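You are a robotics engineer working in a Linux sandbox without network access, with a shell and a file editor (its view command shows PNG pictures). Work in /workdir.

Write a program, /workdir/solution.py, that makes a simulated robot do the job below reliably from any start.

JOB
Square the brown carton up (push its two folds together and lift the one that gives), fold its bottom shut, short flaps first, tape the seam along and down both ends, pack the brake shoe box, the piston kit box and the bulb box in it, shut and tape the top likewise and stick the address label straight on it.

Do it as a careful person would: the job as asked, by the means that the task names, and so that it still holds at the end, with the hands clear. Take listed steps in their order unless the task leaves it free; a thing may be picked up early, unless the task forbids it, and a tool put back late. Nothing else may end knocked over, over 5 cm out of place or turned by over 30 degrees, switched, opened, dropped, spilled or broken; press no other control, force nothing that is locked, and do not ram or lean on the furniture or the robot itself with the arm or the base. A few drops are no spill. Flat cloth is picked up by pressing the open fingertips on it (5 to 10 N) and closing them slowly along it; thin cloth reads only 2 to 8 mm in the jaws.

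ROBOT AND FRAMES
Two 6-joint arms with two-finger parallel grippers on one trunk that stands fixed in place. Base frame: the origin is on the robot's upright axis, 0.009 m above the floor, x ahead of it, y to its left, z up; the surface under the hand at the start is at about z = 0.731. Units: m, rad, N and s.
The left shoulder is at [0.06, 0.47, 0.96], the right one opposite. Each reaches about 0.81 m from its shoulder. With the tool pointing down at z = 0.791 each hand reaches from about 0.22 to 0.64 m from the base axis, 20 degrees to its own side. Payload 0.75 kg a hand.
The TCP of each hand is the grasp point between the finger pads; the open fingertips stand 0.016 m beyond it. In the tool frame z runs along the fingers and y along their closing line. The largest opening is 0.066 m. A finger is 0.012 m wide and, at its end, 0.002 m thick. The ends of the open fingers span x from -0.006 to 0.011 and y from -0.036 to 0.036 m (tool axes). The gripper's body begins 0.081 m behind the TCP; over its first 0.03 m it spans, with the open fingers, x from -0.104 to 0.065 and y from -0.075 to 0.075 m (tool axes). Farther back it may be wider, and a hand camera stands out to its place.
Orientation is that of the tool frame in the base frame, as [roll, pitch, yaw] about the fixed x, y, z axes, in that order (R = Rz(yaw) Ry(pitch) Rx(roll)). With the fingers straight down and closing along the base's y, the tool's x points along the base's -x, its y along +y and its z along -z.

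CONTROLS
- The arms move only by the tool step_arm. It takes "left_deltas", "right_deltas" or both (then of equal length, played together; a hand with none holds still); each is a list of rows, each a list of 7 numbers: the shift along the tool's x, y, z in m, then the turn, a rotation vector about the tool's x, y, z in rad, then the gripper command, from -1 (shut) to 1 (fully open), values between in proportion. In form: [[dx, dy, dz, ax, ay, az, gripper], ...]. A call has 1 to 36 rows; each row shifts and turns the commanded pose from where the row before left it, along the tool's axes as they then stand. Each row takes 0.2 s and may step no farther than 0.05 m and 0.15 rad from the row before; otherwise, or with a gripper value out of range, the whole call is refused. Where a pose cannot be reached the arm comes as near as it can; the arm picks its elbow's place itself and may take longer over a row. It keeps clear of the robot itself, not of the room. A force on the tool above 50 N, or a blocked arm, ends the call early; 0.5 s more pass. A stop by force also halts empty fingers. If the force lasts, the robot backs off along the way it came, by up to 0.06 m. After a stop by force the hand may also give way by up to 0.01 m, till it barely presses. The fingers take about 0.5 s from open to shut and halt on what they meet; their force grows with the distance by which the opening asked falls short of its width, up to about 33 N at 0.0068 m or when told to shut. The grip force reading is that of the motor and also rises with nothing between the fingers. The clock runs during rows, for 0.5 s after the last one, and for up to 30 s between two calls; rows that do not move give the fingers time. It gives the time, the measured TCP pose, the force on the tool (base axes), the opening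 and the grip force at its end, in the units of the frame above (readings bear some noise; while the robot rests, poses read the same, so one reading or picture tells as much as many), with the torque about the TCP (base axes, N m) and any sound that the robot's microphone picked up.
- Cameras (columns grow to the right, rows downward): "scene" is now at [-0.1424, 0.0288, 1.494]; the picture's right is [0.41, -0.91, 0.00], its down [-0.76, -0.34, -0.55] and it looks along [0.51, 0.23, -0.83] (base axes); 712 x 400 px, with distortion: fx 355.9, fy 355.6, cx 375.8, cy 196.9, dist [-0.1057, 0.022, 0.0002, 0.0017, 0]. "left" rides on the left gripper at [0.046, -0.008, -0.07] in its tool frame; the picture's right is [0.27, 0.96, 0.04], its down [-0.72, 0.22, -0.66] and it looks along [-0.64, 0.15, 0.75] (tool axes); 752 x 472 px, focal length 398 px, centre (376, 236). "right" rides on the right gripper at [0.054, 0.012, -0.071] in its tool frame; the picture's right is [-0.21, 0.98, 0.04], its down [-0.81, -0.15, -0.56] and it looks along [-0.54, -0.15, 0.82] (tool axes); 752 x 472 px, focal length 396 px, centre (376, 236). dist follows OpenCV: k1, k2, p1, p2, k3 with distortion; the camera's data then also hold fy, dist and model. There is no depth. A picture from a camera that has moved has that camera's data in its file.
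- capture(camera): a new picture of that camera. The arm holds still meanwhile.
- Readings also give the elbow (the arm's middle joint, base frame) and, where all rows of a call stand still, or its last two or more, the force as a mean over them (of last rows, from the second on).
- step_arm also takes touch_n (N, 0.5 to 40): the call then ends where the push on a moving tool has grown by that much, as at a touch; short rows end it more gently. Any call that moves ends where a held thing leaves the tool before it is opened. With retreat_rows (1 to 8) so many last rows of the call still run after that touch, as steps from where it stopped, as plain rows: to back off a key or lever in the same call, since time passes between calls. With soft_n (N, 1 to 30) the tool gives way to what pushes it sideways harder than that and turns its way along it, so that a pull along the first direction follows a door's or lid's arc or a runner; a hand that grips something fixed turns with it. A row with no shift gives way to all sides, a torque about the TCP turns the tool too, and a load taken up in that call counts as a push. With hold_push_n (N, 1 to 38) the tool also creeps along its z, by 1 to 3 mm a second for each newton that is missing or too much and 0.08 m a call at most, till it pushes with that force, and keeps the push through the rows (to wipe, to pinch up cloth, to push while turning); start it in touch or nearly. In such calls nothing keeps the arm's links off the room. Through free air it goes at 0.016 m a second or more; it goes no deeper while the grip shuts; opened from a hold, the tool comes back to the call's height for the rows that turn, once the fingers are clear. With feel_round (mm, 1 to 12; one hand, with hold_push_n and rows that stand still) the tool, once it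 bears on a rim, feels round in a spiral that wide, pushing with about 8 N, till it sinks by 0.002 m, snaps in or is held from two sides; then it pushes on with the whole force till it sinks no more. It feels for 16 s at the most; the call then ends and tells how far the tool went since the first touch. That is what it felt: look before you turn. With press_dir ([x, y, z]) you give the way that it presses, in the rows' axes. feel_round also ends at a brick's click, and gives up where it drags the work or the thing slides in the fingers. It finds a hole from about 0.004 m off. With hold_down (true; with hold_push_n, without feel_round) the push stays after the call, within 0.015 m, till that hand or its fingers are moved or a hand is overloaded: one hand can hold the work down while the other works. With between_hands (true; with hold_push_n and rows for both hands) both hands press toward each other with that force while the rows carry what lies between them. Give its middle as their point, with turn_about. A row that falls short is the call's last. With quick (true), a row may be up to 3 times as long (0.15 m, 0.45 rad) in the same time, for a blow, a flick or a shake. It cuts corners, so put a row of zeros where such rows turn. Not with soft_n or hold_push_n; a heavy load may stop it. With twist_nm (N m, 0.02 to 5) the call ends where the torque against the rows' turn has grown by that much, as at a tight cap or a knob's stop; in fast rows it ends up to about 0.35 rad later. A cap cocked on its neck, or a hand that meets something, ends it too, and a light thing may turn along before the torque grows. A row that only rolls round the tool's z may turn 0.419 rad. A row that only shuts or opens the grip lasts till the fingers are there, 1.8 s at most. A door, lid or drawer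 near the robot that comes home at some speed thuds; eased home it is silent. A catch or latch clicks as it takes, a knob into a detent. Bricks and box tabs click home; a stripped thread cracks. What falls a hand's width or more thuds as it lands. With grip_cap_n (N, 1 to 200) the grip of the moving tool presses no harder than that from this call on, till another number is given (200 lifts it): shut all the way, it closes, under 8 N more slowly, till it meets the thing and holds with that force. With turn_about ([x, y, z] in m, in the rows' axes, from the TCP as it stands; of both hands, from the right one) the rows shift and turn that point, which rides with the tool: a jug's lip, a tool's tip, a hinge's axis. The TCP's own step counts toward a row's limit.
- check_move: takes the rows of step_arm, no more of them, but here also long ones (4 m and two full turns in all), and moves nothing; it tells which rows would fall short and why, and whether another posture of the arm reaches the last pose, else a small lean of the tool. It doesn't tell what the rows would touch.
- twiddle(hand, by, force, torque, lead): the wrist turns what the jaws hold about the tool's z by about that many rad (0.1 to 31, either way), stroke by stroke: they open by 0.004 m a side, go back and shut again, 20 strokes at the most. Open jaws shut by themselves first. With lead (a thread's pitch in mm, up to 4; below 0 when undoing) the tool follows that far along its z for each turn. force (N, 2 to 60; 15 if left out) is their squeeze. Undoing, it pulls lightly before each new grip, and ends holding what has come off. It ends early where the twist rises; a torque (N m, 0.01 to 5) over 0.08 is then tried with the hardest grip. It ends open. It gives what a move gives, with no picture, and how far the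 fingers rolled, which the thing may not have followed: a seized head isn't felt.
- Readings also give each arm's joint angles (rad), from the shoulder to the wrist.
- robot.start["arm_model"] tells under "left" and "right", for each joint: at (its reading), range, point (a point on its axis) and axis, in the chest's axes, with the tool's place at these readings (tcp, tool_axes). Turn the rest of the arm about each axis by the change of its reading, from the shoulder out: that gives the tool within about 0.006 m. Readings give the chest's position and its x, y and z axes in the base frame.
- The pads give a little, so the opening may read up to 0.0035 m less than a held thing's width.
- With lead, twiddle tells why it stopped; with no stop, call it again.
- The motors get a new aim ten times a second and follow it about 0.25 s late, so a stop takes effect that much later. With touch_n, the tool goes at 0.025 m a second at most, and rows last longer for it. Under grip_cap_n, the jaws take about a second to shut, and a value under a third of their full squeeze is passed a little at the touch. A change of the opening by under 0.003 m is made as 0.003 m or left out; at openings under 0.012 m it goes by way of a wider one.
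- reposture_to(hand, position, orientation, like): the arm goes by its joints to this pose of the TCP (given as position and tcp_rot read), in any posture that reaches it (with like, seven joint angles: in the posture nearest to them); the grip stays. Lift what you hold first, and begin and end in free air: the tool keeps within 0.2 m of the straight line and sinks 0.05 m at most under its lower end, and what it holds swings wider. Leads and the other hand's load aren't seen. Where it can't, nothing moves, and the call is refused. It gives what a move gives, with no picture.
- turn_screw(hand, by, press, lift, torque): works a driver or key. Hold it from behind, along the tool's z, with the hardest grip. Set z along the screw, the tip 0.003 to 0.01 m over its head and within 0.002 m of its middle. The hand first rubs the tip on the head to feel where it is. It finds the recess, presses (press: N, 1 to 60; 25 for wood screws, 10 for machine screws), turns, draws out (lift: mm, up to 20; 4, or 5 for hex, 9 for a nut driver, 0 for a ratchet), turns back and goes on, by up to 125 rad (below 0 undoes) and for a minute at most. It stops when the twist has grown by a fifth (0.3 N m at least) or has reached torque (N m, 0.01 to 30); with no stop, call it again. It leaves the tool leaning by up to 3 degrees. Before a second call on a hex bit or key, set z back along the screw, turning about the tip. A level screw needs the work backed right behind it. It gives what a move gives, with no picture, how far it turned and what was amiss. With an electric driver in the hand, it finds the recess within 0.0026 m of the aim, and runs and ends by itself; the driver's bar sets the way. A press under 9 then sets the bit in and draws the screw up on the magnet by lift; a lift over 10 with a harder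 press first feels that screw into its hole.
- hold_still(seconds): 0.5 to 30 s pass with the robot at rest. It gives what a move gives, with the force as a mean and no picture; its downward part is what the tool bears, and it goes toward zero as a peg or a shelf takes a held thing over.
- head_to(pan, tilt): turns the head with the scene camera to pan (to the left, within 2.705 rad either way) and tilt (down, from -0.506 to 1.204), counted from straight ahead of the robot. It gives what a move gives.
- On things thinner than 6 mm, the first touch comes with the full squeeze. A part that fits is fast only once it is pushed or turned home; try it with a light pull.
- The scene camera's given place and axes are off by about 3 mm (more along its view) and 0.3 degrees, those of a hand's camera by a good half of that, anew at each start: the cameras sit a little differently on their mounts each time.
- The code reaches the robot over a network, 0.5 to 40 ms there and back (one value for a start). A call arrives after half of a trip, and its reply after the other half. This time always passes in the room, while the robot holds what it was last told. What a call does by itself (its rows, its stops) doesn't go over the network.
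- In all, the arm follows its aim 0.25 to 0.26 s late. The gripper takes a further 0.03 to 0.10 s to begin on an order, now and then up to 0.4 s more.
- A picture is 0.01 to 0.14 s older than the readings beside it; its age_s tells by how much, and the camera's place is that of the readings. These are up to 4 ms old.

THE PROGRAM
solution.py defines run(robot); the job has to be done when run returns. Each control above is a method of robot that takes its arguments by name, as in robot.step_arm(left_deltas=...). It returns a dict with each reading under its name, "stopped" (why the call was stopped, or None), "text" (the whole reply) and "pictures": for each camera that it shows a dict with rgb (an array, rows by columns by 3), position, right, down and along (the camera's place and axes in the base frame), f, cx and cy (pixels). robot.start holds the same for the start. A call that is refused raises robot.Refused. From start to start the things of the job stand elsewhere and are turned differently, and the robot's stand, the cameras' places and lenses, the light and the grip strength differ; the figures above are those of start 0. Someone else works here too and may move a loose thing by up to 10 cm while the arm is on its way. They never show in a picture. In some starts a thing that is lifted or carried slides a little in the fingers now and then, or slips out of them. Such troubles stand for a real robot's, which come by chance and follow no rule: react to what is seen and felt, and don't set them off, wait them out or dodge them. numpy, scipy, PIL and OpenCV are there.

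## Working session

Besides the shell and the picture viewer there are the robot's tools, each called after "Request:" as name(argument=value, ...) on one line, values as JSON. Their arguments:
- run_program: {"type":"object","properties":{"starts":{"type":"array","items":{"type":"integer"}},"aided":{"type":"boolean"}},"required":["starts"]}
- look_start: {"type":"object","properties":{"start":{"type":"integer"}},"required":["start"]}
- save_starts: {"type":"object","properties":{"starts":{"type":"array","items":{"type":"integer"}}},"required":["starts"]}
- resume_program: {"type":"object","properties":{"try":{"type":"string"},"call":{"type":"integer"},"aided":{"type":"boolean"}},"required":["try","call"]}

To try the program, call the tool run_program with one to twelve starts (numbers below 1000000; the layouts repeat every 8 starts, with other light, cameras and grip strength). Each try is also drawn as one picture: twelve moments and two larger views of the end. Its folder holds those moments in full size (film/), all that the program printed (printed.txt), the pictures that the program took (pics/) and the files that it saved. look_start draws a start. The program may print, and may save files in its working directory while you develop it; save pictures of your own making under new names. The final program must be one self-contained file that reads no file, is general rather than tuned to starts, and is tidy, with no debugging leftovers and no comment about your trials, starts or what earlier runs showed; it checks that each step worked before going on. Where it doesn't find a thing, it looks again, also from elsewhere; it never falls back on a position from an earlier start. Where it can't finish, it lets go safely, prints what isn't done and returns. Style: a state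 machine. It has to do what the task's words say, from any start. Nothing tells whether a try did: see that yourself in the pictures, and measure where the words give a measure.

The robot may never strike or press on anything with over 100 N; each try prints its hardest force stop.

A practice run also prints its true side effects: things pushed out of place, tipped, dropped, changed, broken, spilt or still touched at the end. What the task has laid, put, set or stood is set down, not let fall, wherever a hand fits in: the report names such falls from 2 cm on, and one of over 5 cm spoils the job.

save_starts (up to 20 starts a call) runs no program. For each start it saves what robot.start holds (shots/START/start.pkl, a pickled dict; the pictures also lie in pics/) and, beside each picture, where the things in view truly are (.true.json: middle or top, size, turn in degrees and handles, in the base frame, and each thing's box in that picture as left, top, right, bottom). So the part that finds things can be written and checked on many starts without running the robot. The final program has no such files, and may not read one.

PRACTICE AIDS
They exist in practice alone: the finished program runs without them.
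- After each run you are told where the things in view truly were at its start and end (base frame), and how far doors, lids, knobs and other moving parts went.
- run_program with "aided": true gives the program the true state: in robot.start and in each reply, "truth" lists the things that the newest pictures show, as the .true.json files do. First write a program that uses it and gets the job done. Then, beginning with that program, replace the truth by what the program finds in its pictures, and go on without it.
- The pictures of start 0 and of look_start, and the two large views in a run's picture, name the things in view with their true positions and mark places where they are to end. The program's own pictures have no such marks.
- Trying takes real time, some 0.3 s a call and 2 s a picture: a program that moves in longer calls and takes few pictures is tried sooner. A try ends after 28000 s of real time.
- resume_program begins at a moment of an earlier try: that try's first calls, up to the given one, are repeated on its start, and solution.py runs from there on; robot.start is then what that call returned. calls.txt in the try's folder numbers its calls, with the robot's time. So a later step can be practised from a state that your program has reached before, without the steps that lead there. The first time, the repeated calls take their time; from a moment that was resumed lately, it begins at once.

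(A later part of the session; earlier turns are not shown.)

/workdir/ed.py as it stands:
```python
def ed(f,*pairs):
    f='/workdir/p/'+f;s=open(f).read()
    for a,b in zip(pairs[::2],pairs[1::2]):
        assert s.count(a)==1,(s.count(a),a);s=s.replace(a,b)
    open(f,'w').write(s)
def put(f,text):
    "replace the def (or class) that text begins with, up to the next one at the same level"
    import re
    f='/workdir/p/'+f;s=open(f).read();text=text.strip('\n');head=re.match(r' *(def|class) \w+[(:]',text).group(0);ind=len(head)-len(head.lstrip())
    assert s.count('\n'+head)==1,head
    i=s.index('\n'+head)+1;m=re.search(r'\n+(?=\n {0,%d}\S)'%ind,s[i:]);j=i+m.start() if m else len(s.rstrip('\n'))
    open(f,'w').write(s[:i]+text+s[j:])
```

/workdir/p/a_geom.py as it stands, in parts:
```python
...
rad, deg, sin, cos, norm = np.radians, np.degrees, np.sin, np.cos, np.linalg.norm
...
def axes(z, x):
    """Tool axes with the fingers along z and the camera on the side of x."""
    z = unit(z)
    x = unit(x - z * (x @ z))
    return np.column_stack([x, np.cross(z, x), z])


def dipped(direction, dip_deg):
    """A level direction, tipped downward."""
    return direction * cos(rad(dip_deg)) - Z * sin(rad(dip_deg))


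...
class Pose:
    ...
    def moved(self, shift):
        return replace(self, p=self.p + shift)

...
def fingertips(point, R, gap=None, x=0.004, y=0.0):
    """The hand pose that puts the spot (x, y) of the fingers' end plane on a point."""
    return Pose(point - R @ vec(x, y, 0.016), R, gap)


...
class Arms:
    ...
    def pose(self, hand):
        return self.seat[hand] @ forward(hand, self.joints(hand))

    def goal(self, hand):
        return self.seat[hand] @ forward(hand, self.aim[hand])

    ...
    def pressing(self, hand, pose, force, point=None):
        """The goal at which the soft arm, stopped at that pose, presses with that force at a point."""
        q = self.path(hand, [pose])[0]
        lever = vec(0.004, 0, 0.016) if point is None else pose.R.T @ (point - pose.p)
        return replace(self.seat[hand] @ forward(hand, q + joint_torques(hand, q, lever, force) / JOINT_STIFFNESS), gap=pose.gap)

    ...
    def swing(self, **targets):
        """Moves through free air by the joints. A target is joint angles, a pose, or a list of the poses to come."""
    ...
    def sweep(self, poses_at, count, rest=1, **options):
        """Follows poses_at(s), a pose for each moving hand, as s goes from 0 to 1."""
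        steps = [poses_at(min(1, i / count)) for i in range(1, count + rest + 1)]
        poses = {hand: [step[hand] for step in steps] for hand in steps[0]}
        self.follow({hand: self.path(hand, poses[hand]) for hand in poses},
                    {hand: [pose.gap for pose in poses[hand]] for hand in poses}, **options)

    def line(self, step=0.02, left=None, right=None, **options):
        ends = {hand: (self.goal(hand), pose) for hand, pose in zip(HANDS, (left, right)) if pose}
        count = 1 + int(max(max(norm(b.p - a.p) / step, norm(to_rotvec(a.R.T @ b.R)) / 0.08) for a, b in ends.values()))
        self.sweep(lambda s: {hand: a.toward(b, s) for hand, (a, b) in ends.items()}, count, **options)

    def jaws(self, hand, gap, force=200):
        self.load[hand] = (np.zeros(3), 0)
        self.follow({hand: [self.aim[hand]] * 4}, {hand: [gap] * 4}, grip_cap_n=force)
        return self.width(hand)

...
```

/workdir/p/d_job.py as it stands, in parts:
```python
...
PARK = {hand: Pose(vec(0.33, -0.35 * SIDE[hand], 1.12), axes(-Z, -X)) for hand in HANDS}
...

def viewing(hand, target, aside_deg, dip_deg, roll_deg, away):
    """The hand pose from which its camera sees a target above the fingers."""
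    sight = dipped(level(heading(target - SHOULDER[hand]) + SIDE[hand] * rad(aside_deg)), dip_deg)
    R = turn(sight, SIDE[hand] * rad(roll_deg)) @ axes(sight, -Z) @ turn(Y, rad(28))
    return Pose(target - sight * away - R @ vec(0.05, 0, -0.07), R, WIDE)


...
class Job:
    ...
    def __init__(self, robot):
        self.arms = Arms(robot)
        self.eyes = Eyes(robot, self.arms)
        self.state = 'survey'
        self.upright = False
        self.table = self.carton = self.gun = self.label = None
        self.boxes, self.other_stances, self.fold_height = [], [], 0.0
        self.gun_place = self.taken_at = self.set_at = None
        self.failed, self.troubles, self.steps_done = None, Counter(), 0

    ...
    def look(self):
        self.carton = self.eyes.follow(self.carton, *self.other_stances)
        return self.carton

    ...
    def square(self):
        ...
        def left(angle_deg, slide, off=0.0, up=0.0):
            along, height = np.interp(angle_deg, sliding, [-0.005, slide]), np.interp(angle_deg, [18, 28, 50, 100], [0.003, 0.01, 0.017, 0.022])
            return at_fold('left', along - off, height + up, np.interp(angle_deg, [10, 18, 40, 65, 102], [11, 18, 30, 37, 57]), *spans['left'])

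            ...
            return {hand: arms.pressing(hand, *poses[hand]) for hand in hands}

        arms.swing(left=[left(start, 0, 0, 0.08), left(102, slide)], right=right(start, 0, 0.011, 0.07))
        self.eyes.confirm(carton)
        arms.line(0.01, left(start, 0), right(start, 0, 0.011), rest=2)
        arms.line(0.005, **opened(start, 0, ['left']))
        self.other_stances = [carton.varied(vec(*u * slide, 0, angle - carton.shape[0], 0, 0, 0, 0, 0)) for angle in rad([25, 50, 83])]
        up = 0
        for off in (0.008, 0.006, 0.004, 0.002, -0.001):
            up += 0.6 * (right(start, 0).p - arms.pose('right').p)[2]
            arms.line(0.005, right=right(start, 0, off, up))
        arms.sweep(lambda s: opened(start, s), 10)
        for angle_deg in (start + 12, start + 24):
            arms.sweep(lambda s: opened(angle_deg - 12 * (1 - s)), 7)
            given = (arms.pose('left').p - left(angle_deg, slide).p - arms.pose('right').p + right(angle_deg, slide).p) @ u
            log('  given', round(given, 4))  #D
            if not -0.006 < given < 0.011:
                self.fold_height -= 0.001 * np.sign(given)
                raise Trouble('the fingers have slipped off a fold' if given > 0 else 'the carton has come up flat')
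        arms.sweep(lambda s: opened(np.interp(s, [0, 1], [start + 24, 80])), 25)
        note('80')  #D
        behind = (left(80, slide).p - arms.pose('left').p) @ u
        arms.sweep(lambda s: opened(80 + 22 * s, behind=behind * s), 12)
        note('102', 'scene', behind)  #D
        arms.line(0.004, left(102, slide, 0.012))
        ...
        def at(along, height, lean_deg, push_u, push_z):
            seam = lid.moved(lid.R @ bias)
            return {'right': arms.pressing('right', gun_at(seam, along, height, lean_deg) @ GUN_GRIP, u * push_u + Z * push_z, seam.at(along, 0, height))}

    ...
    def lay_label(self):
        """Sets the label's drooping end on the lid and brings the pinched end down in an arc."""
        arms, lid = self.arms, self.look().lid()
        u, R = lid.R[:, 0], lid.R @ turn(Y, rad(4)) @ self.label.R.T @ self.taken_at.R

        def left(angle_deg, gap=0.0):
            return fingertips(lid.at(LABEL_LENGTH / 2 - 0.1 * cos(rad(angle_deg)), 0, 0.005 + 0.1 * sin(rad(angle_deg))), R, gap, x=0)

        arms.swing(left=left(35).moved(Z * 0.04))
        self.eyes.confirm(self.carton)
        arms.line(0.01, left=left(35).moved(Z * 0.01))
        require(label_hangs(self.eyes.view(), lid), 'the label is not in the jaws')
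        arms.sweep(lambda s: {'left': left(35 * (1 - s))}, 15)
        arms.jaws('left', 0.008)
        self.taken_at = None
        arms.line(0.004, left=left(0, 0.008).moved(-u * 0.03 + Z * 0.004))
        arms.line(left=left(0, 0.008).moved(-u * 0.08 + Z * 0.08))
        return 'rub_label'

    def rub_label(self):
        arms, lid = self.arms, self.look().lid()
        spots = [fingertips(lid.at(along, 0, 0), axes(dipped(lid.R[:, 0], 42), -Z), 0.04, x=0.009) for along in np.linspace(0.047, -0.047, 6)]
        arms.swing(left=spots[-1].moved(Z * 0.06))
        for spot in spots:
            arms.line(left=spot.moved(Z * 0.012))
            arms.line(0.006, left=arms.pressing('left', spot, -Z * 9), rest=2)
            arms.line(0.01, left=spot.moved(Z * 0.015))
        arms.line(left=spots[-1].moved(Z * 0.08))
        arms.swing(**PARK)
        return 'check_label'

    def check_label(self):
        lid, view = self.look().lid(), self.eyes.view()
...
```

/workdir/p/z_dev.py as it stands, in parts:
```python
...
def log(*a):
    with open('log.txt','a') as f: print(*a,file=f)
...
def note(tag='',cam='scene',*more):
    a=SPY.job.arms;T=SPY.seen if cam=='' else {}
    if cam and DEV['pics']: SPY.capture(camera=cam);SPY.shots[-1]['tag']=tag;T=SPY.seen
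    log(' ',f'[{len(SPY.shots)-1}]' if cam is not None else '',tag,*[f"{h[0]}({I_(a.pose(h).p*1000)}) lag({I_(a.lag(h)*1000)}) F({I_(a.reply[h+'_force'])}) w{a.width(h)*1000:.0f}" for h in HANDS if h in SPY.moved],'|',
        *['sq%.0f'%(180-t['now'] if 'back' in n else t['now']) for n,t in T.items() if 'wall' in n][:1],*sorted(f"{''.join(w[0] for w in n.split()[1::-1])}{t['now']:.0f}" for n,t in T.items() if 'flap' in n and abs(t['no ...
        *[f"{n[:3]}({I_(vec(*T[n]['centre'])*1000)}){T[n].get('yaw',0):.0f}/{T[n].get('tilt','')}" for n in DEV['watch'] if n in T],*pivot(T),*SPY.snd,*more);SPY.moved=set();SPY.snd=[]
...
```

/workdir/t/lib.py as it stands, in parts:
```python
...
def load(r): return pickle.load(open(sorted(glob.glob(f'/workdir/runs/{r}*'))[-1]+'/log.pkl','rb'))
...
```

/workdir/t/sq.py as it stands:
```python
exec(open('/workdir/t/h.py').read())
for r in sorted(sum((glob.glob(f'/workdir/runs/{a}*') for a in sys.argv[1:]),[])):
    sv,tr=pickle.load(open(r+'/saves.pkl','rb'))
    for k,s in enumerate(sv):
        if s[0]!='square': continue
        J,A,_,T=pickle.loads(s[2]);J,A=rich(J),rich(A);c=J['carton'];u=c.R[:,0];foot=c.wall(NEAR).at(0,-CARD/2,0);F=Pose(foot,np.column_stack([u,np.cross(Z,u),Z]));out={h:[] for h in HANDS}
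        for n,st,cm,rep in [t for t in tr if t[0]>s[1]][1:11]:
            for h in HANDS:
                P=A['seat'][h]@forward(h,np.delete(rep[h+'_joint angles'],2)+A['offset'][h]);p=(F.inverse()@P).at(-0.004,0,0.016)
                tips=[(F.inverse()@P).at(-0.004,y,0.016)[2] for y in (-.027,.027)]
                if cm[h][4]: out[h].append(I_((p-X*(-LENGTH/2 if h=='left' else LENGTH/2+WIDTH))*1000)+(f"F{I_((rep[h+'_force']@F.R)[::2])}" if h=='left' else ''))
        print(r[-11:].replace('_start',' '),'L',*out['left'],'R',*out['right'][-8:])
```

```bash
cd /workdir && for s in 37 49 43; do grep -h "given" runs/120_start$s/log.txt | tr '\n' ' '; echo; done; sed -i 's/\[1:11\]/[1:12]/; s/I_((p-X\*(-LENGTH\/2 if h==.left. else LENGTH\/2+WIDTH))\*1000)/"%.0f,%.1f"%tuple(((p-X*(-LENGTH\/2 if h=="left" else LENGTH\/2+WIDTH))*1000)[::2])/' t/sq.py; python3 t/sq.py 120 | cut -c1-250; python3 t/sq.py 118_start4 | cut -c1-250;  sed -i 's/self.fold_height = \[\], \[\], 0.0$/self.fold_height = [], [], 0.0022/' p/d_job.py; ./mk2 -stop check_square -q -t 3
```

```text
  given 0.0   given -0.0065 
  given -0.0013   given -0.0078 
  given -0.0007   given 0.0004 
120 37 L -4,2.0F1,3 -4,2.3F2,11 -3,2.2F-30,12 -3,2.3F-11,4 -7,4.2F-4,-6 R 3,7.4 0,7.1 -2,6.2 -4,6.1 -5,6.6 -7,6.5 -9,33.2 -17,65.1
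120 43 L -5,4.5F-6,7 -5,3.6F-4,13 -4,3.9F-28,14 -4,4.6F-15,6 -4,6.5F-4,-7 110,17.3F-2,3 R 3,6.2 -0,6.1 -3,7.7 -5,7.5 -6,8.2 -10,35.3 -21,69.0 -12,151.9
120 49 L -3,4.1F2,4 -3,3.3F-2,7 -4,2.5F-20,-1 -4,3.2F-10,8 -4,5.2F1,-5 R 1,6.1 -1,6.0 -4,7.7 -5,5.7 -5,7.2 -8,6.8 -9,33.8 -13,66.5
118 42 L -6,4.3F-6,5 -7,4.4F4,16 -6,4.3F-32,16 -7,4.2F-18,16 59,16.1F-4,2 59,18.4F0,1 47,19.7F6,-8 29,79.5F6,-6 R 5,7.7 -0,7.9 -3,6.3 -7,6.2 -9,7.6 -13,36.9 -62,151.5 -120,152.4
118 43 L -5,5.7F-9,10 -5,5.8F-4,14 -5,5.3F-33,22 -5,5.3F-19,23 78,10.9F0,0 R 5,6.2 1,7.2 -2,7.5 -6,7.7 -8,8.5 -10,33.6 50,148.8 58,187.9
118 43 L -5,5.8F-9,7 -5,5.4F-1,11 -5,5.6F-33,20 -4,6.0F-17,20 58,16.9F-2,1 59,19.6F2,2 48,21.4F8,-7 30,81.0F6,-6 R 4,7.8 1,7.1 -1,6.6 -6,7.1 -7,8.6 -11,37.9 -61,152.2 -121,153.2
118 44 L -6,4.8F-4,10 -5,4.8F0,13 -5,5.0F-24,11 -5,5.3F-19,19 11,7.5F-1,3 R 5,7.6 0,6.5 -4,6.6 -7,6.6 -10,6.9 -10,36.9 -9,115.4 8,151.9
118 44 L -5,5.0F-3,8 -6,4.8F-4,17 -6,5.6F-25,15 -5,6.0F-20,20 70,20.1F1,1 69,19.8F4,1 58,19.8F10,-7 40,80.1F8,-7 R 5,8.4 1,7.4 -2,7.3 -7,6.6 -9,6.8 -13,37.7 -52,151.8 -109,152.3
118 46 L -6,6.6F-12,6 -6,6.6F-1,11 -6,7.0F-27,16 -6,7.0F-26,14 58,19.8F1,-1 59,32.7F2,0 47,19.9F7,-7 29,79.2F6,-6 R 6,8.0 4,7.8 4,8.3 4,8.1 -9,10.6 -12,37.2 -61,153.3 -120,154.1
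118 48 L -6,4.2F-5,3 -5,4.1F4,13 -5,4.6F-23,13 -5,5.0F-18,14 88,15.2F0,1 87,15.3F-1,1 78,21.8F8,-7 60,80.9F6,-6 R 6,7.5 0,7.8 -2,7.9 -7,7.7 -9,8.2 -11,36.4 -31,151.9 -91,153.5
118 49 L -3,5.1F-1,3 -4,3.4F0,8 -4,3.7F-26,2 -5,3.3F-14,16 -6,5.6F-2,5 R 4,5.8 -0,6.5 -2,6.6 -7,7.9 -10,7.0 -11,34.9 -20,91.1 -2,125.0
118 49 L -5,3.6F-3,7 -5,3.5F4,11 -5,3.7F-24,3 -5,3.7F-19,19 -7,5.1F-1,2 R 6,6.3 1,6.0 0,6.7 -6,6.7 -9,7.0 -11,34.6 -19,90.4 -2,122.3
118 49 L -4,3.6F-2,8 -5,3.3F1,10 -4,3.7F-20,0 -4,3.7F-22,22 -5,4.9F0,4 R 4,7.0 0,7.0 -1,6.4 -3,6.1 -9,7.2 -10,35.1 -18,89.8 -2,125.5
118 49 L -4,4.3F-1,7 -5,3.5F1,8 -5,3.5F-19,5 -4,3.5F-13,12 -7,5.4F-3,3 R 3,6.5 0,7.0 -2,6.3 -3,6.0 -10,7.4 -11,35.6 -18,88.5
```

Request:
run_program(starts=[37,49,39], aided=true)

```text
start 37: the program ran to its end; ended at 125 s after 71 calls; force stops 0; side effects: none; picture: runs/121_start37/film.png
truly, at the start (base frame, m): brown carton middle [0.446, -0.056, 0.748], turned -101.0 degrees; brake shoe box middle [0.664, 0.099, 0.766], turned 97.0 degrees; brown carton inside top [0.402, -0.047, 0.825], turned -101.0 degrees; piston kit box middle [0.432, 0.139, 0.768], turned 97.0 degrees; bulb box middle [0.569, 0.195, 0.764], turned -89.0 degrees; address label middle [0.741, 0.217, 0.822], turned -128.0 degrees; brown carton back bottom flap middle [0.329, -0.185, 0.757], turned to 0.0 degrees (shut 90.0, open 0.0); brown carton back wall middle [0.416, -0.203, 0.757], turned to 178.0 degrees (shut 90.0, open 0.0); brown carton front bottom flap middle [0.359, -0.038, 0.748], turned to 0.0 degrees (shut 90.0, open 0.0); brown carton left bottom flap middle [0.369, -0.005, 0.755], turned to 0.0 degrees (shut 90.0, open 0.0); brown carton left wall middle [0.453, -0.022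, 0.755], turned to 2.0 degrees (shut 90.0, open 0.0); brown carton back top flap middle [0.503, -0.22, 0.757], turned to 0.0 degrees (shut 90.0, open 0.0); brown carton front top flap middle [0.533, -0.074, 0.748], turned to 0.0 degrees (shut 90.0, open 0.0); brown carton left top flap middle [0.536, -0.038, 0.755], turned to 0.0 degrees (shut 90.0, open 0.0); red tape gun middle [0.481, -0.432, 0.776], turned 28.0 degrees
truly, at the end (base frame, m): brown carton middle [0.445, -0.068, 0.748], turned -101.0 degrees; brake shoe box middle [0.664, 0.099, 0.766], turned 97.0 degrees; brown carton inside top [0.401, -0.059, 0.825], turned -101.0 degrees; piston kit box middle [0.432, 0.139, 0.768], turned 97.0 degrees; bulb box middle [0.569, 0.195, 0.764], turned -89.0 degrees; address label middle [0.741, 0.217, 0.822], turned -128.0 degrees; brown carton right bottom flap middle [0.338, -0.174, 0.824], turned to -0.0 degrees (shut 90.0, open 0.0); brown carton right wall middle [0.421, -0.19, 0.824], turned to 80.5 degrees (shut 90.0, open 0.0); brown carton back bottom flap middle [0.353, -0.075, 0.9], turned to 0.0 degrees (shut 90.0, open 0.0); brown carton back wall middle [0.44, -0.092, 0.9], turned to 99.5 degrees (shut 90.0, open 0.0); brown carton right top flap middle [0.505, -0.206, 0.824], turned to -0.0 degrees (shut 90.0, open 0.0); brown carton back top flap middle [0.527, -0.109, 0.9], turned to 0.0 degrees (shut 90.0, open 0.0); red tape gun middle [0.481, -0.432, 0.776], turned 28.0 degrees; brown carton left bottom flap middle [0.381, 0.046, 0.825], turned to -0.0 degrees (shut 90.0, open 0.0)
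truly, parts that move: brown carton back bottom flap turns from 90 (shut) to 0 (open) degrees: 0 at the start, 0 to 0 on the way, 0 at the end; brown carton back wall turns from 90 (shut) to 0 (open) degrees: 178 at the start, 45 to 178 on the way, 99.5 at the end; brown carton front bottom flap turns from 90 (shut) to 0 (open) degrees: 0 at the start, 0 to 0 on the way, 0 at the end; brown carton left bottom flap turns from 90 (shut) to 0 (open) degrees: 0 at the start, 0 to 0 on the way, -0 at the end; brown carton left wall turns from 90 (shut) to 0 (open) degrees: 2 at the start, 2 to 135 on the way, 80.5 at the end; brown carton back top flap turns from 90 (shut) to 0 (open) degrees: 0 at the start, 0 to 0 on the way, 0 at the end; brown carton front top flap turns from 90 (shut) to 0 (open) degrees: 0 at the start, 0 to 0 on the way, 0 at the end; brown carton left top flap turns from 90 (shut) to 0 (open) degrees: 0 at the start, 0 to 0 on the way, -0 at the end

start 49: the program ran to its end; ended at 125 s after 76 calls; force stops 0; side effects: none; picture: runs/121_start49/film.png
truly, at the start (base frame, m): brown carton middle [0.342, 0.053, 0.75], turned -64.0 degrees; brake shoe box middle [0.297, 0.317, 0.769], turned -70.0 degrees; brown carton inside top [0.302, 0.033, 0.827], turned -64.0 degrees; piston kit box middle [0.38, 0.297, 0.77], turned -79.0 degrees; bulb box middle [0.448, 0.305, 0.767], turned -91.0 degrees; address label middle [0.546, 0.308, 0.824], turned -106.0 degrees; brown carton back wall middle [0.408, -0.082, 0.759], turned to 178.0 degrees (shut 90.0, open 0.0); brown carton back bottom flap middle [0.328, -0.121, 0.759], turned to 0.0 degrees (shut 90.0, open 0.0); brown carton left wall middle [0.326, 0.084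, 0.757], turned to 2.0 degrees (shut 90.0, open 0.0); brown carton front bottom flap middle [0.262, 0.014, 0.75], turned to 0.0 degrees (shut 90.0, open 0.0); brown carton left bottom flap middle [0.25, 0.047, 0.757], turned to 0.0 degrees (shut 90.0, open 0.0); brown carton back top flap middle [0.488, -0.042, 0.759], turned to 0.0 degrees (shut 90.0, open 0.0); brown carton front top flap middle [0.422, 0.092, 0.75], turned to 0.0 degrees (shut 90.0, open 0.0); brown carton left top flap middle [0.403, 0.122, 0.757], turned to 0.0 degrees (shut 90.0, open 0.0); carton leaflet middle [0.689, -0.02, 0.881], turned -89.0 degrees; label feeder middle [0.571, 0.301, 0.786], turned -106.0 degrees
truly, at the end (base frame, m): brake shoe box middle [0.297, 0.317, 0.769], turned -70.0 degrees; brown carton inside top [0.303, 0.035, 0.827], turned -65.0 degrees; piston kit box middle [0.38, 0.297, 0.77], turned -79.0 degrees; bulb box middle [0.448, 0.305, 0.767], turned -91.0 degrees; address label middle [0.546, 0.308, 0.824], turned -106.0 degrees; red tape gun middle [0.474, -0.348, 0.777], turned 41.0 degrees; brown carton right bottom flap middle [0.346, -0.15, 0.753], turned to 0.1 degrees (shut 90.0, open 0.0); label feeder middle [0.571, 0.301, 0.786], turned -106.0 degrees; brown carton back bottom flap middle [0.328, -0.12, 0.76], turned to -0.4 degrees (shut 90.0, open 0.0); brown carton left top flap middle [0.406, 0.122, 0.757], turned to -0.1 degrees (shut 90.0, open 0.0); brown carton right wall middle [0.423, -0.114, 0.753], turned to 2.0 degrees (shut 90.0, open 0.0); brown carton left wall middle [0.329, 0.085, 0.757], turned to 2.0 degrees (shut 90.0, open 0.0)
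truly, parts that move: brown carton back wall turns from 90 (shut) to 0 (open) degrees: 178 at the start, 178 to 178 on the way, 178 at the end; brown carton back bottom flap turns from 90 (shut) to 0 (open) degrees: 0 at the start, -0.4 to 0 on the way, -0.4 at the end; brown carton left wall turns from 90 (shut) to 0 (open) degrees: 2 at the start, 2 to 2 on the way, 2 at the end; brown carton front bottom flap turns from 90 (shut) to 0 (open) degrees: 0 at the start, 0 to 0.3 on the way, 0.3 at the end; brown carton left bottom flap turns from 90 (shut) to 0 (open) degrees: 0 at the start, 0 to 0.1 on the way, 0.1 at the end; brown carton back top flap turns from 90 (shut) to 0 (open) degrees: 0 at the start, -0.3 to 0 on the way, -0.3 at the end; brown carton front top flap turns from 90 (shut) to 0 (open) degrees: 0 at the start, 0 to 0.3 on the way, 0.3 at the end; brown carton left top flap turns from 90 (shut) to 0 (open) degrees: 0 at the start, -0.1 to 0 on the way, -0.1 at the end
square: the carton has come up flat

start 39: the program ran to its end; ended at 129 s after 68 calls; force stops 0; side effects: none; picture: runs/121_start39/film.png
truly, at the start (base frame, m): brown carton middle [0.45, -0.101, 0.735], turned -104.0 degrees; brake shoe box middle [0.383, 0.111, 0.753], turned -89.0 degrees; brown carton inside top [0.406, -0.091, 0.812], turned -104.0 degrees; piston kit box middle [0.535, 0.115, 0.755], turned 61.0 degrees; bulb box middle [0.459, 0.134, 0.751], turned 67.0 degrees; address label middle [0.654, 0.095, 0.808], turned -104.0 degrees; brown carton left bottom flap middle [0.376, -0.047, 0.742], turned to 0.0 degrees (shut 90.0, open 0.0); brown carton back bottom flap middle [0.327, -0.225, 0.744], turned to 0.0 degrees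 (shut 90.0, open 0.0); brown carton left wall middle [0.458, -0.067, 0.742], turned to 2.0 degrees (shut 90.0, open 0.0); brown carton back wall middle [0.413, -0.247, 0.744], turned to 178.0 degrees (shut 90.0, open 0.0); brown carton front bottom flap middle [0.363, -0.08, 0.735], turned to 0.0 degrees (shut 90.0, open 0.0); label feeder middle [0.679, 0.088, 0.771], turned -104.0 degrees; brown carton left top flap middle [0.54, -0.088, 0.742], turned to 0.0 degrees (shut 90.0, open 0.0); brown carton back top flap middle [0.499, -0.269, 0.744], turned to 0.0 degrees (shut 90.0, open 0.0); brown carton front top flap middle [0.536, -0.123, 0.735], turned to 0.0 degrees (shut 90.0, open 0.0)
truly, at the end (base frame, m): brown carton middle [0.435, -0.167, 0.735], turned -104.0 degrees; brake shoe box middle [0.383, 0.111, 0.753], turned -89.0 degrees; brown carton inside top [0.391, -0.156, 0.812], turned -104.0 degrees; piston kit box middle [0.535, 0.115, 0.755], turned 61.0 degrees; bulb box middle [0.459, 0.134, 0.751], turned 67.0 degrees; address label middle [0.654, 0.095, 0.808], turned -104.0 degrees; brown carton back bottom flap middle [0.341, -0.176, 0.885], turned to 0.0 degrees (shut 90.0, open 0.0); brown carton back wall middle [0.427, -0.198, 0.885], turned to 102.2 degrees (shut 90.0, open 0.0); brown carton right bottom flap middle [0.322, -0.27, 0.81], turned to 0.0 degrees (shut 90.0, open 0.0); brown carton right wall middle [0.404, -0.291, 0.81], turned to 77.8 degrees (shut 90.0, open 0.0); brown carton back top flap middle [0.513, -0.219, 0.885], turned to 0.1 degrees (shut 90.0, open 0.0); brown carton right top flap middle [0.486, -0.311, 0.81], turned to 0.0 degrees (shut 90.0, open 0.0); red tape gun middle [0.413, -0.514, 0.762], turned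 -114.0 degrees; brown carton left bottom flap middle [0.375, -0.053, 0.811], turned to 0.0 degrees (shut 90.0, open 0.0); brown carton left wall middle [0.458, -0.074, 0.811], turned to 77.8 degrees (shut 90.0, open 0.0); brown carton front bottom flap middle [0.348, -0.146, 0.735], turned to 0.0 degrees (shut 90.0, open 0.0)
truly, parts that move: brown carton left bottom flap turns from 90 (shut) to 0 (open) degrees: 0 at the start, 0 to 0 on the way, 0 at the end; brown carton back bottom flap turns from 90 (shut) to 0 (open) degrees: 0 at the start, 0 to 0 on the way, 0 at the end; brown carton left wall turns from 90 (shut) to 0 (open) degrees: 2 at the start, 2 to 134.7 on the way, 77.8 at the end; brown carton back wall turns from 90 (shut) to 0 (open) degrees: 178 at the start, 45.3 to 178 on the way, 102.2 at the end; brown carton front bottom flap turns from 90 (shut) to 0 (open) degrees: 0 at the start, 0 to 0 on the way, 0 at the end; brown carton left top flap turns from 90 (shut) to 0 (open) degrees: 0 at the start, 0 to 0 on the way, 0 at the end; brown carton back top flap turns from 90 (shut) to 0 (open) degrees: 0 at the start, 0 to 0.1 on the way, 0.1 at the end; brown carton front top flap turns from 90 (shut) to 0 (open) degrees: 0 at the start, 0 to 0.6 on the way, 0.6 at the end
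```

```bash
cd /workdir && for s in 37 49 39; do grep -h "given\|left.:" runs/121_start$s/log.txt | tr '\n' ' '; echo; done; python3 t/sq.py 121 | cut -c1-250; grep -h "look tape" runs/118_start39/log.txt | cut -c1-80 | head -3; python3 t/sq.py 113 115_start3[258] 115_start41 | sed 's/L .* R/R/' | cut -c1-250; grep -n "def hand_solids" -B3 -A14 p/b_things.py
```

```text
{'left': (0.018, 0.02), 'right': (0, 0.053)} 0.06   given 0.0005   given 0.0002 
{'left': (0, 0.053), 'right': (0, 0.053)} 0.06   given -0.0006   given -0.0073 
{'left': (0, 0.053), 'right': (-0.01, 0.036)} 0.06999999999999999   given 0.0018   given 0.0013 
121 37 L -5,1.9F-7,7 -5,1.9F4,16 -4,2.5F-32,14 -3,2.7F-10,5 -4,5.0F-4,-7 59,17.4F-5,2 R 0,8.7 -2,7.6 -4,8.5 -6,7.9 -7,8.4 -9,36.1 -21,69.2 -61,150.9
121 39 L -4,4.2F-10,4 -4,2.3F8,12 -3,2.6F-24,10 -1,3.7F-11,3 -2,5.7F1,-7 67,18.6F-1,0 R 0,8.0 -2,8.4 -3,8.2 -5,9.0 -7,10.0 -9,37.4 -21,69.8 -51,150.6
121 49 L -2,3.5F2,4 -3,3.1F0,6 -4,3.2F-25,3 -5,3.5F-12,10 -5,5.0F-3,-4 R -1,8.7 -3,9.3 -5,9.2 -5,9.2 -9,7.8 -10,35.6 -15,66.5 1,99.9
  [16] look tape (412,-499,761,-112) by(-50,27,-112) 0 0.93 l(331,355,1117) lag(
  [37] look tape (416,-523,761,-115) by(4,-25,-3) 0 0.95 r(330,-350,1120) lag(0,
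  [38] look tape (416,-519,761,-116) by(0,5,0) 0 0.99 r(430,-452,836) lag(1,2,1)
113 30 R -1,10.8 -6,11.6 -7,12.0 -10,39.7 12,75.7 9,185.0 8,296.3 19,297.6
113 30 R 5,12.7 1,10.1 -3,10.7 -7,10.1 -6,10.9 -10,41.3 -62,151.4 -114,150.0
113 30 R 59,415.1 59,415.1 59,415.1 136,414.7
113 30 R 5,12.1 -0,11.2 -4,10.2 -8,10.5 -23,16.2 -25,46.0 -3,150.1 -55,147.5
113 31 R 6,10.7 1,9.8 -2,10.3 -6,10.1 -7,10.3 -10,40.8 -51,151.1 -111,151.9
113 32 R 7,11.4 1,11.0 -3,10.8 -8,11.0 -6,11.2 -9,39.3 -61,152.7 -122,153.6
113 34 R 5,11.4 2,10.2 -2,10.5 -7,9.9 -7,10.5 -9,39.8 -62,152.6 -124,153.1
113 35 R 5,10.2 1,11.9 -2,9.7 -7,10.2 -6,11.2 -10,40.1 -11,151.8 -71,152.7
113 36 R 6,10.5 1,10.2 -3,10.9 -7,10.0 -8,10.2 -11,42.0 -44,151.6 -99,151.0
115 32 R 6,12.3 0,11.9 -3,10.2 -7,10.7 -7,11.3 -10,39.4 -31,151.5 -91,153.2
115 35 R 4,10.9 0,11.3 -3,10.1 -6,10.9 -7,11.4 -10,40.1 -12,152.4 -72,153.7
115 38 R 5,12.3 2,10.4 -2,10.7 -7,10.8 -7,11.1 -9,40.6 -62,153.3 -123,154.2
115 41 R 4,10.6 1,9.8 -3,10.1 -7,9.7 -8,9.1 -11,40.7 -61,152.1 -119,152.9
29-    return frame.p + (middle + form * size) @ frame.R.T
30-
31-
32:def hand_solids(pose, gap):
33-    fingers = [solid(pose, Y * side * gap / 2, (1, side, 1), FINGER) for side in (-1, 1)]
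34-    return fingers + [solid(pose, (0.004, 0, -0.092), (0.041, 0.15, 0.025)), solid(pose, (0.045, 0, -0.084), (0.041, 0.042, 0.022)),
35-                      solid(pose, 0, 1, MOTOR), solid(pose, (-0.005, 0, -0.165), (0.066, 0.06, 0.14))]
36-
37-
38-@cache
39-def hand_points(gap):
40-    """Spots along the edges of a hand, in its own axes."""
41-    faces = np.vstack([part[ConvexHull(part).simplices] for part in hand_solids(Pose(np.zeros(3), np.eye(3)), gap)])
42-    return np.unique(np.linspace(faces, np.roll(faces, 1, 1), 9).reshape(-1, 3).round(4), axis=0)
43-
44-
45-def arm_solids(hand, q, gap):
46-    base = turn(Z, SIDE[hand] * q[0])
```

```bash
cd /workdir && cat > /tmp/e.py <<'E'
from ed import *
ed('d_job.py',"self.fold_height = [], [], 0.0022","self.fold_height = [], [], 0.0028","(0.008, 0.006, 0.004, 0.002, -0.001)","(0.008, 0.005, 0.002, -0.001, -0.003)","-0.006 < given < 0.011","-0.0045 < given < 0.011")
E
python3 - < /tmp/e.py; ls runs/121_start39/film; cat > /tmp/g.py <<'E'
exec(open('/workdir/t/h.py').read())
for r in ('118_start39','119_start39','117_start39'):
  S=pickle.load(open(glob.glob('/workdir/runs/'+r+'*')[0]+'/log.pkl','rb'));last=None
  for i,s in enumerate(S[:40]):
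    for t in s['truth'] or []:
        if 'gun' in t['name'] and t['centre']!=last: last=t['centre'];print(r,i,s['tag'],s['n'],last)
E
python3 /tmp/g.py
```

```text
00_0s.png
01_14s.png
02_35s.png
03_47s.png
04_65s.png
05_72s.png
06_77s.png
07_79s.png
08_89s.png
09_105s.png
10_129s.png
11_129s.png
118_start39 0 survey 5 [0.411, -0.495, 0.762]
118_start39 24 look carton 65 [0.415, -0.519, 0.762]
118_start39 39 look carton 163 [0.382, -0.588, 1.075]
119_start39 0 survey 5 [0.411, -0.495, 0.762]
119_start39 24 up 58 [0.412, -0.496, 0.762]
117_start39 0 look carton 46 [0.411, -0.495, 0.762]
117_start39 2 look carton 65 [0.416, -0.52, 0.762]
```

```bash
cd /workdir && python3 -c "
import cv2,glob,numpy as np
f=sorted(glob.glob('runs/121_start39/film/*'))[6:10];im=[cv2.imread(x) for x in f];print(im[0].shape)
im=[cv2.resize(i,None,fx=520/i.shape[1],fy=520/i.shape[1],interpolation=cv2.INTER_AREA) for i in im]
cv2.imwrite('t/a.png',np.vstack([np.hstack(im[:2]),np.hstack(im[2:])]))"; sed -n 46,62p runs/121_start39/calls.txt | cut -c1-50
```

```text
(400, 640, 3)
46 79.0 s capture
47 83.6 s step_arm
48 83.6 s capture
49 86.3 s step_arm
50 87.4 s step_arm
51 88.4 s step_arm
52 89.3 s step_arm
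53 90.3 s step_arm
54 91.2 s step_arm
55 92.2 s step_arm
56 95.0 s step_arm
57 97.3 s step_arm
58 99.5 s step_arm
59 105.4 s step_arm
60 108.6 s step_arm
61 110.2 s step_arm
62 112.3 s step_arm
```

View /workdir/t/a.png

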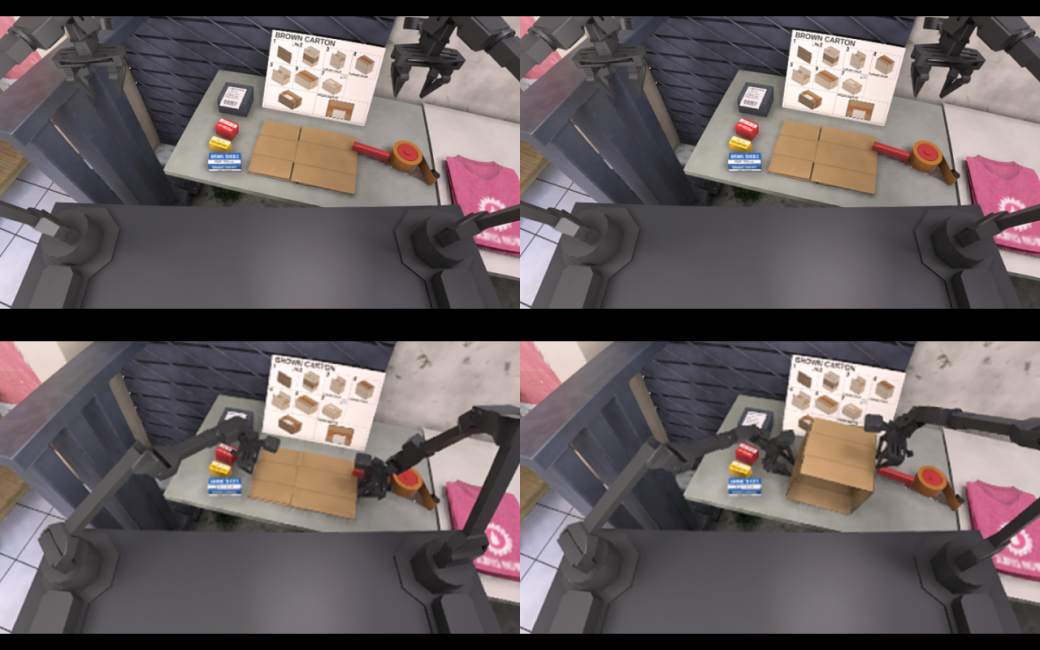

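```bash
cd /workdir; cat > /tmp/e.py <<'E'
from ed import *
ed('d_job.py',"""def viewing(""","""def on_label(lid, along, up=0.0):
    return fingertips(lid.at(along, 0, up), axes(dipped(-lid.R[:, 0], 64), -Z), 0.04, x=0.009)


def viewing(""",
"""        arms.sweep(lambda s: {'left': left(35 * (1 - s))}, 15)
        arms.jaws('left', 0.008)
        self.taken_at = None
        arms.line(0.004, left=left(0, 0.008).moved(-u * 0.03 + Z * 0.004))
        arms.line(left=left(0, 0.008).moved(-u * 0.08 + Z * 0.08))
""","""        arms.sweep(lambda s: {'left': left(35 * (1 - s))}, 15)
        note('down')  #D
        arms.swing(right=[on_label(lid, 0.03, 0.1), on_label(lid, -0.05)])
        arms.line(right=on_label(lid, 0.03, 0.012))
        arms.line(0.005, right=arms.pressing('right', on_label(lid, 0.03), -Z * 16), rest=2)
        note('pinned')  #D
        arms.jaws('left', 0.008)
        self.taken_at = None
        for back in (0.01, 0.02, 0.03):
            arms.line(0.003, left=left(0, 0.008).moved(-u * back + Z * back * 0.13))
            note('back')  #D
        arms.line(left=left(0, 0.008).moved(-u * 0.08 + Z * 0.08))
        note('off')  #D
        arms.swing(left=PARK['left'])
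""")
put('d_job.py','''    def rub_label(self):
        arms, lid = self.arms, self.look().lid()
        if norm(arms.goal('right').p - lid.p) > 0.1:
            arms.swing(right=[on_label(lid, 0.03, 0.1), on_label(lid, -0.05)])
        for along in (0.047, 0.03, 0.011, -0.009, -0.028, -0.047):
            arms.line(0.01, right=on_label(lid, (arms.pose('right').p - lid.p) @ lid.R[:, 0], 0.02))
            arms.line(right=on_label(lid, along, 0.014))
            arms.line(0.006, right=arms.pressing('right', on_label(lid, along), -Z * 10), rest=2)
            note('rub', None)  #D
        arms.line(0.01, right=on_label(lid, -0.047, 0.1))
        arms.swing(**PARK)
        return 'check_label'
''')
E
python3 - < /tmp/e.py; ./mk2 -r 118_start42 -i 40 -w 'address label,brown carton'
```

```text
resume 118_start42 call 554 lay_label
```

Request:
resume_program(try="118_start42", call=554, aided=true)

```text
start 42: the program ran to its end; ended at 1199 s after 46 calls; force stops 0; side effects: none; picture: runs/122_start42/film.png
truly, at the start (base frame, m): brown carton middle [0.442, -0.044, 0.735], turned -92.0 degrees; brake shoe box middle [0.481, 0.22, 0.755], turned -77.0 degrees; brown carton inside top [0.398, -0.042, 0.812], turned -92.0 degrees; piston kit box middle [0.571, 0.183, 0.756], turned -102.0 degrees; bulb box middle [0.65, 0.227, 0.753], turned -93.0 degrees; address label middle [0.742, 0.218, 0.809], turned -97.0 degrees; brown carton back bottom flap middle [0.347, -0.19, 0.744], turned to 0.0 degrees (shut 90.0, open 0.0); brown carton front bottom flap middle [0.353, -0.04, 0.735], turned to 0.0 degrees (shut 90.0, open 0.0); brown carton left bottom flap middle [0.359, -0.005, 0.742], turned to 0.0 degrees (shut 90.0, open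 0.0); brown carton back wall middle [0.436, -0.194, 0.744], turned to 178.0 degrees (shut 90.0, open 0.0); brown carton left wall middle [0.444, -0.009, 0.742], turned to 2.0 degrees (shut 90.0, open 0.0); brown carton back top flap middle [0.525, -0.197, 0.744], turned to 0.0 degrees (shut 90.0, open 0.0); brown carton front top flap middle [0.531, -0.048, 0.735], turned to 0.0 degrees (shut 90.0, open 0.0); brown carton left top flap middle [0.529, -0.012, 0.742], turned to 0.0 degrees (shut 90.0, open 0.0); label feeder middle [0.767, 0.215, 0.771], turned -97.0 degrees
truly, at the end (base frame, m): brown carton middle [0.478, -0.08, 0.786], turned -54.0 degrees; brake shoe box middle [0.46, -0.17, 0.762], turned 37.0 degrees; piston kit box middle [0.4, -0.054, 0.763], turned 38.0 degrees; bulb box middle [0.439, -0.108, 0.756], turned 37.0 degrees; address label middle [0.413, -0.125, 0.838], turned -144.0 degrees; brown carton back top flap middle [0.382, -0.145, 0.836], turned to 90.3 degrees (shut 90.0, open 0.0); brown carton right top flap middle [0.459, -0.183, 0.833], turned to 90.0 degrees (shut 90.0, open 0.0); brown carton back wall middle [0.351, -0.167, 0.786], turned to 88.5 degrees (shut 90.0, open 0.0); brown carton right wall middle [0.48, -0.214, 0.786], turned to 91.5 degrees (shut 90.0, open 0.0); brown carton front top flap middle [0.447, -0.103, 0.836], turned to 90.3 degrees (shut 90.0, open 0.0); brown carton left top flap middle [0.37, -0.065, 0.833], turned to 90.0 degrees (shut 90.0, open 0.0); red tape gun middle [0.536, -0.428, 0.762], turned -32.0 degrees
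truly, parts that move: brown carton back bottom flap turns from 90 (shut) to 0 (open) degrees: 0 at the start, 0 to 90.3 on the way, 90 at the end; brown carton front bottom flap turns from 90 (shut) to 0 (open) degrees: 0 at the start, -0.2 to 90.3 on the way, 90 at the end; brown carton left bottom flap turns from 90 (shut) to 0 (open) degrees: 0 at the start, 0 to 128.8 on the way, 89.7 at the end; brown carton back wall turns from 90 (shut) to 0 (open) degrees: 178 at the start, 45 to 178 on the way, 88.5 at the end; brown carton left wall turns from 90 (shut) to 0 (open) degrees: 2 at the start, 2 to 135 on the way, 91.5 at the end; brown carton back top flap turns from 90 (shut) to 0 (open) degrees: 0 at the start, -2 to 90.3 on the way, 90.3 at the end; brown carton front top flap turns from 90 (shut) to 0 (open) degrees: 0 at the start, -0.6 to 90.3 on the way, 90.3 at the end; brown carton left top flap turns from 90 (shut) to 0 (open) degrees: 0 at the start, 0 to 122.2 on the way, 90 at the end
```

```bash
cd /workdir; cut -c1-230 runs/122_start42/log.txt | sed -E 's/ (bt|ft|lt|rt)9[01]//g' | head -30
```

```text
== 0 lay_label call 554 t=1126
  [0] look carto(417,-125,786,-54) by(0,0,0) 87,90,88,103,90,90 0.98 | sq92 tb90 tf90 tl90 add(606,235,927)-97/33 bro(476,-82,786)-55/90
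  [1] look carto(417,-125,786,-54) by(1,0,0) 87,90,87,102,90,90 0.88 l(394,-92,946) lag(0,0,1) F(-5,8,2) w0 | sq92 tb90 tf90 tl90 add(418,-133,913)-144/37 bro(476,-82,786)-55/90 confirm
  hangs 0.99403226 0.6234716
  [3] down l(383,-79,854) lag(-1,1,-5) F(-3,9,8) w0 | sq92 tb90 tf90 tl90 add(412,-126,845)-144/0 bro(476,-81,786)-54/90
  [4] pinned r(433,-149,859) lag(-3,-8,-21) F(2,1,22) w39 | sq92 tb90 tf90 tl90 add(412,-126,845)-144/0 bro(476,-81,786)-54/90
  [5] back l(377,-72,852) lag(0,2,-1) F(5,-10,-4) w8 | sq92 tb90 tf90 tl90 add(412,-125,841)-144/0 bro(476,-81,786)-54/90
  [6] back l(372,-63,851) lag(-1,1,1) F(5,-9,-5) w8 | sq92 tb90 tf90 tl90 add(411,-125,838)-144/0 bro(476,-81,786)-54/90
  [7] back l(366,-55,852) lag(-1,1,2) F(5,-10,-6) w8 | sq92 tb90 tf90 tl90 add(411,-125,838)-144/0 bro(476,-81,786)-54/90
  [8] off l(336,-13,927) lag(0,-1,2) F(4,-7,-6) w8 | sq92 tb90 tf90 tl90 add(411,-125,838)-144/0 bro(476,-81,786)-54/90
== 1 rub_label call 577 t=1162
  [9] look carto(417,-124,786,-53) by(0,1,1) 87,90,88,105,90,90 0.97 l(328,349,1121) lag(2,1,-1) F(1,-1,-4) w8 | sq92 tb90 tf90 tl90 add(412,-125,838)-144/0 bro(476,-81,786)-54/90
   rub r(443,-163,858) lag(-1,-4,-13) F(2,2,17) w40 |
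   rub r(434,-149,858) lag(-3,-4,-13) F(-2,-2,17) w40 |
   rub r(422,-134,858) lag(-2,-4,-13) F(6,2,20) w40 |
   rub r(410,-117,858) lag(-2,-5,-14) F(4,1,19) w40 |
   rub r(397,-103,858) lag(0,-4,-14) F(-3,-3,15) w40 |
   rub r(388,-87,858) lag(-2,-5,-14) F(4,2,20) w40 |
== 2 check_label call 598 t=1198
  [10] look carto(419,-125,786,-53) by(2,0,0) 87,90,87,106,90,90 0.97 l(328,350,1121) lag(2,0,-1) F(0,-1,-5) w8 r(330,-350,1120) lag(0,0,0) F(8,4,4) w40 | sq92 tb90 tf90 tl90 add(413,-125,838)-144/0 bro(478,-80,786)-54/90
  laid -1,-1,0 -0.011319696543021082 1.0
== 3 done call 600 t=1198
```

```bash
cd /workdir; ./mk2 -r 118_start39 -i 38 -w 'address label,brown carton'
```

```text
resume 118_start39 call 512 lay_label
```

Request:
resume_program(try="118_start39", call=512, aided=true)

```text
start 39: the program ran to its end; ended at 1125 s after 46 calls; force stops 0; side effects: none; picture: runs/123_start39/film.png
truly, at the start (base frame, m): brown carton middle [0.45, -0.101, 0.735], turned -104.0 degrees; brake shoe box middle [0.383, 0.111, 0.753], turned -89.0 degrees; brown carton inside top [0.406, -0.091, 0.812], turned -104.0 degrees; piston kit box middle [0.535, 0.115, 0.755], turned 61.0 degrees; bulb box middle [0.459, 0.134, 0.751], turned 67.0 degrees; address label middle [0.654, 0.095, 0.808], turned -104.0 degrees; brown carton left bottom flap middle [0.376, -0.047, 0.742], turned to 0.0 degrees (shut 90.0, open 0.0); brown carton back bottom flap middle [0.327, -0.225, 0.744], turned to 0.0 degrees (shut 90.0, open 0.0); brown carton left wall middle [0.458, -0.067, 0.742], turned to 2.0 degrees (shut 90.0, open 0.0); brown carton back wall middle [0.413, -0.247, 0.744], turned to 178.0 degrees (shut 90.0, open 0.0); brown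 carton front bottom flap middle [0.363, -0.08, 0.735], turned to 0.0 degrees (shut 90.0, open 0.0); label feeder middle [0.679, 0.088, 0.771], turned -104.0 degrees; brown carton left top flap middle [0.54, -0.088, 0.742], turned to 0.0 degrees (shut 90.0, open 0.0); brown carton back top flap middle [0.499, -0.269, 0.744], turned to 0.0 degrees (shut 90.0, open 0.0); brown carton front top flap middle [0.536, -0.123, 0.735], turned to 0.0 degrees (shut 90.0, open 0.0)
truly, at the end (base frame, m): brown carton middle [0.489, -0.091, 0.785], turned -60.0 degrees; brake shoe box middle [0.47, -0.179, 0.76], turned 32.0 degrees; piston kit box middle [0.451, -0.111, 0.758], turned -150.0 degrees; bulb box middle [0.424, -0.055, 0.758], turned -148.0 degrees; address label middle [0.423, -0.13, 0.838], turned -150.0 degrees; brown carton back top flap middle [0.39, -0.15, 0.836], turned to 90.3 degrees (shut 90.0, open 0.0); brown carton right top flap middle [0.46, -0.193, 0.832], turned to 90.0 degrees (shut 90.0, open 0.0); brown carton back wall middle [0.357, -0.169, 0.785], turned to 90.4 degrees (shut 90.0, open 0.0); brown carton right wall middle [0.48, -0.226, 0.785], turned to 89.6 degrees (shut 90.0, open 0.0); brown carton front top flap middle [0.456, -0.11, 0.836], turned to 90.3 degrees (shut 90.0, open 0.0); brown carton left top flap middle [0.386, -0.066, 0.832], turned to 90.0 degrees (shut 90.0, open 0.0); red tape gun middle [0.42, -0.508, 0.762], turned -116.0 degrees
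truly, parts that move: brown carton left bottom flap turns from 90 (shut) to 0 (open) degrees: 0 at the start, -0.1 to 127.8 on the way, 89.7 at the end; brown carton back bottom flap turns from 90 (shut) to 0 (open) degrees: 0 at the start, -0.3 to 90.3 on the way, 90 at the end; brown carton left wall turns from 90 (shut) to 0 (open) degrees: 2 at the start, 2 to 134.5 on the way, 89.6 at the end; brown carton back wall turns from 90 (shut) to 0 (open) degrees: 178 at the start, 45.5 to 178 on the way, 90.4 at the end; brown carton front bottom flap turns from 90 (shut) to 0 (open) degrees: 0 at the start, 0 to 90.3 on the way, 90 at the end; brown carton left top flap turns from 90 (shut) to 0 (open) degrees: 0 at the start, 0 to 121.2 on the way, 90 at the end; brown carton back top flap turns from 90 (shut) to 0 (open) degrees: 0 at the start, -1.7 to 90.3 on the way, 90.3 at the end; brown carton front top flap turns from 90 (shut) to 0 (open) degrees: 0 at the start, -1.3 to 90.3 on the way, 90.3 at the end
```

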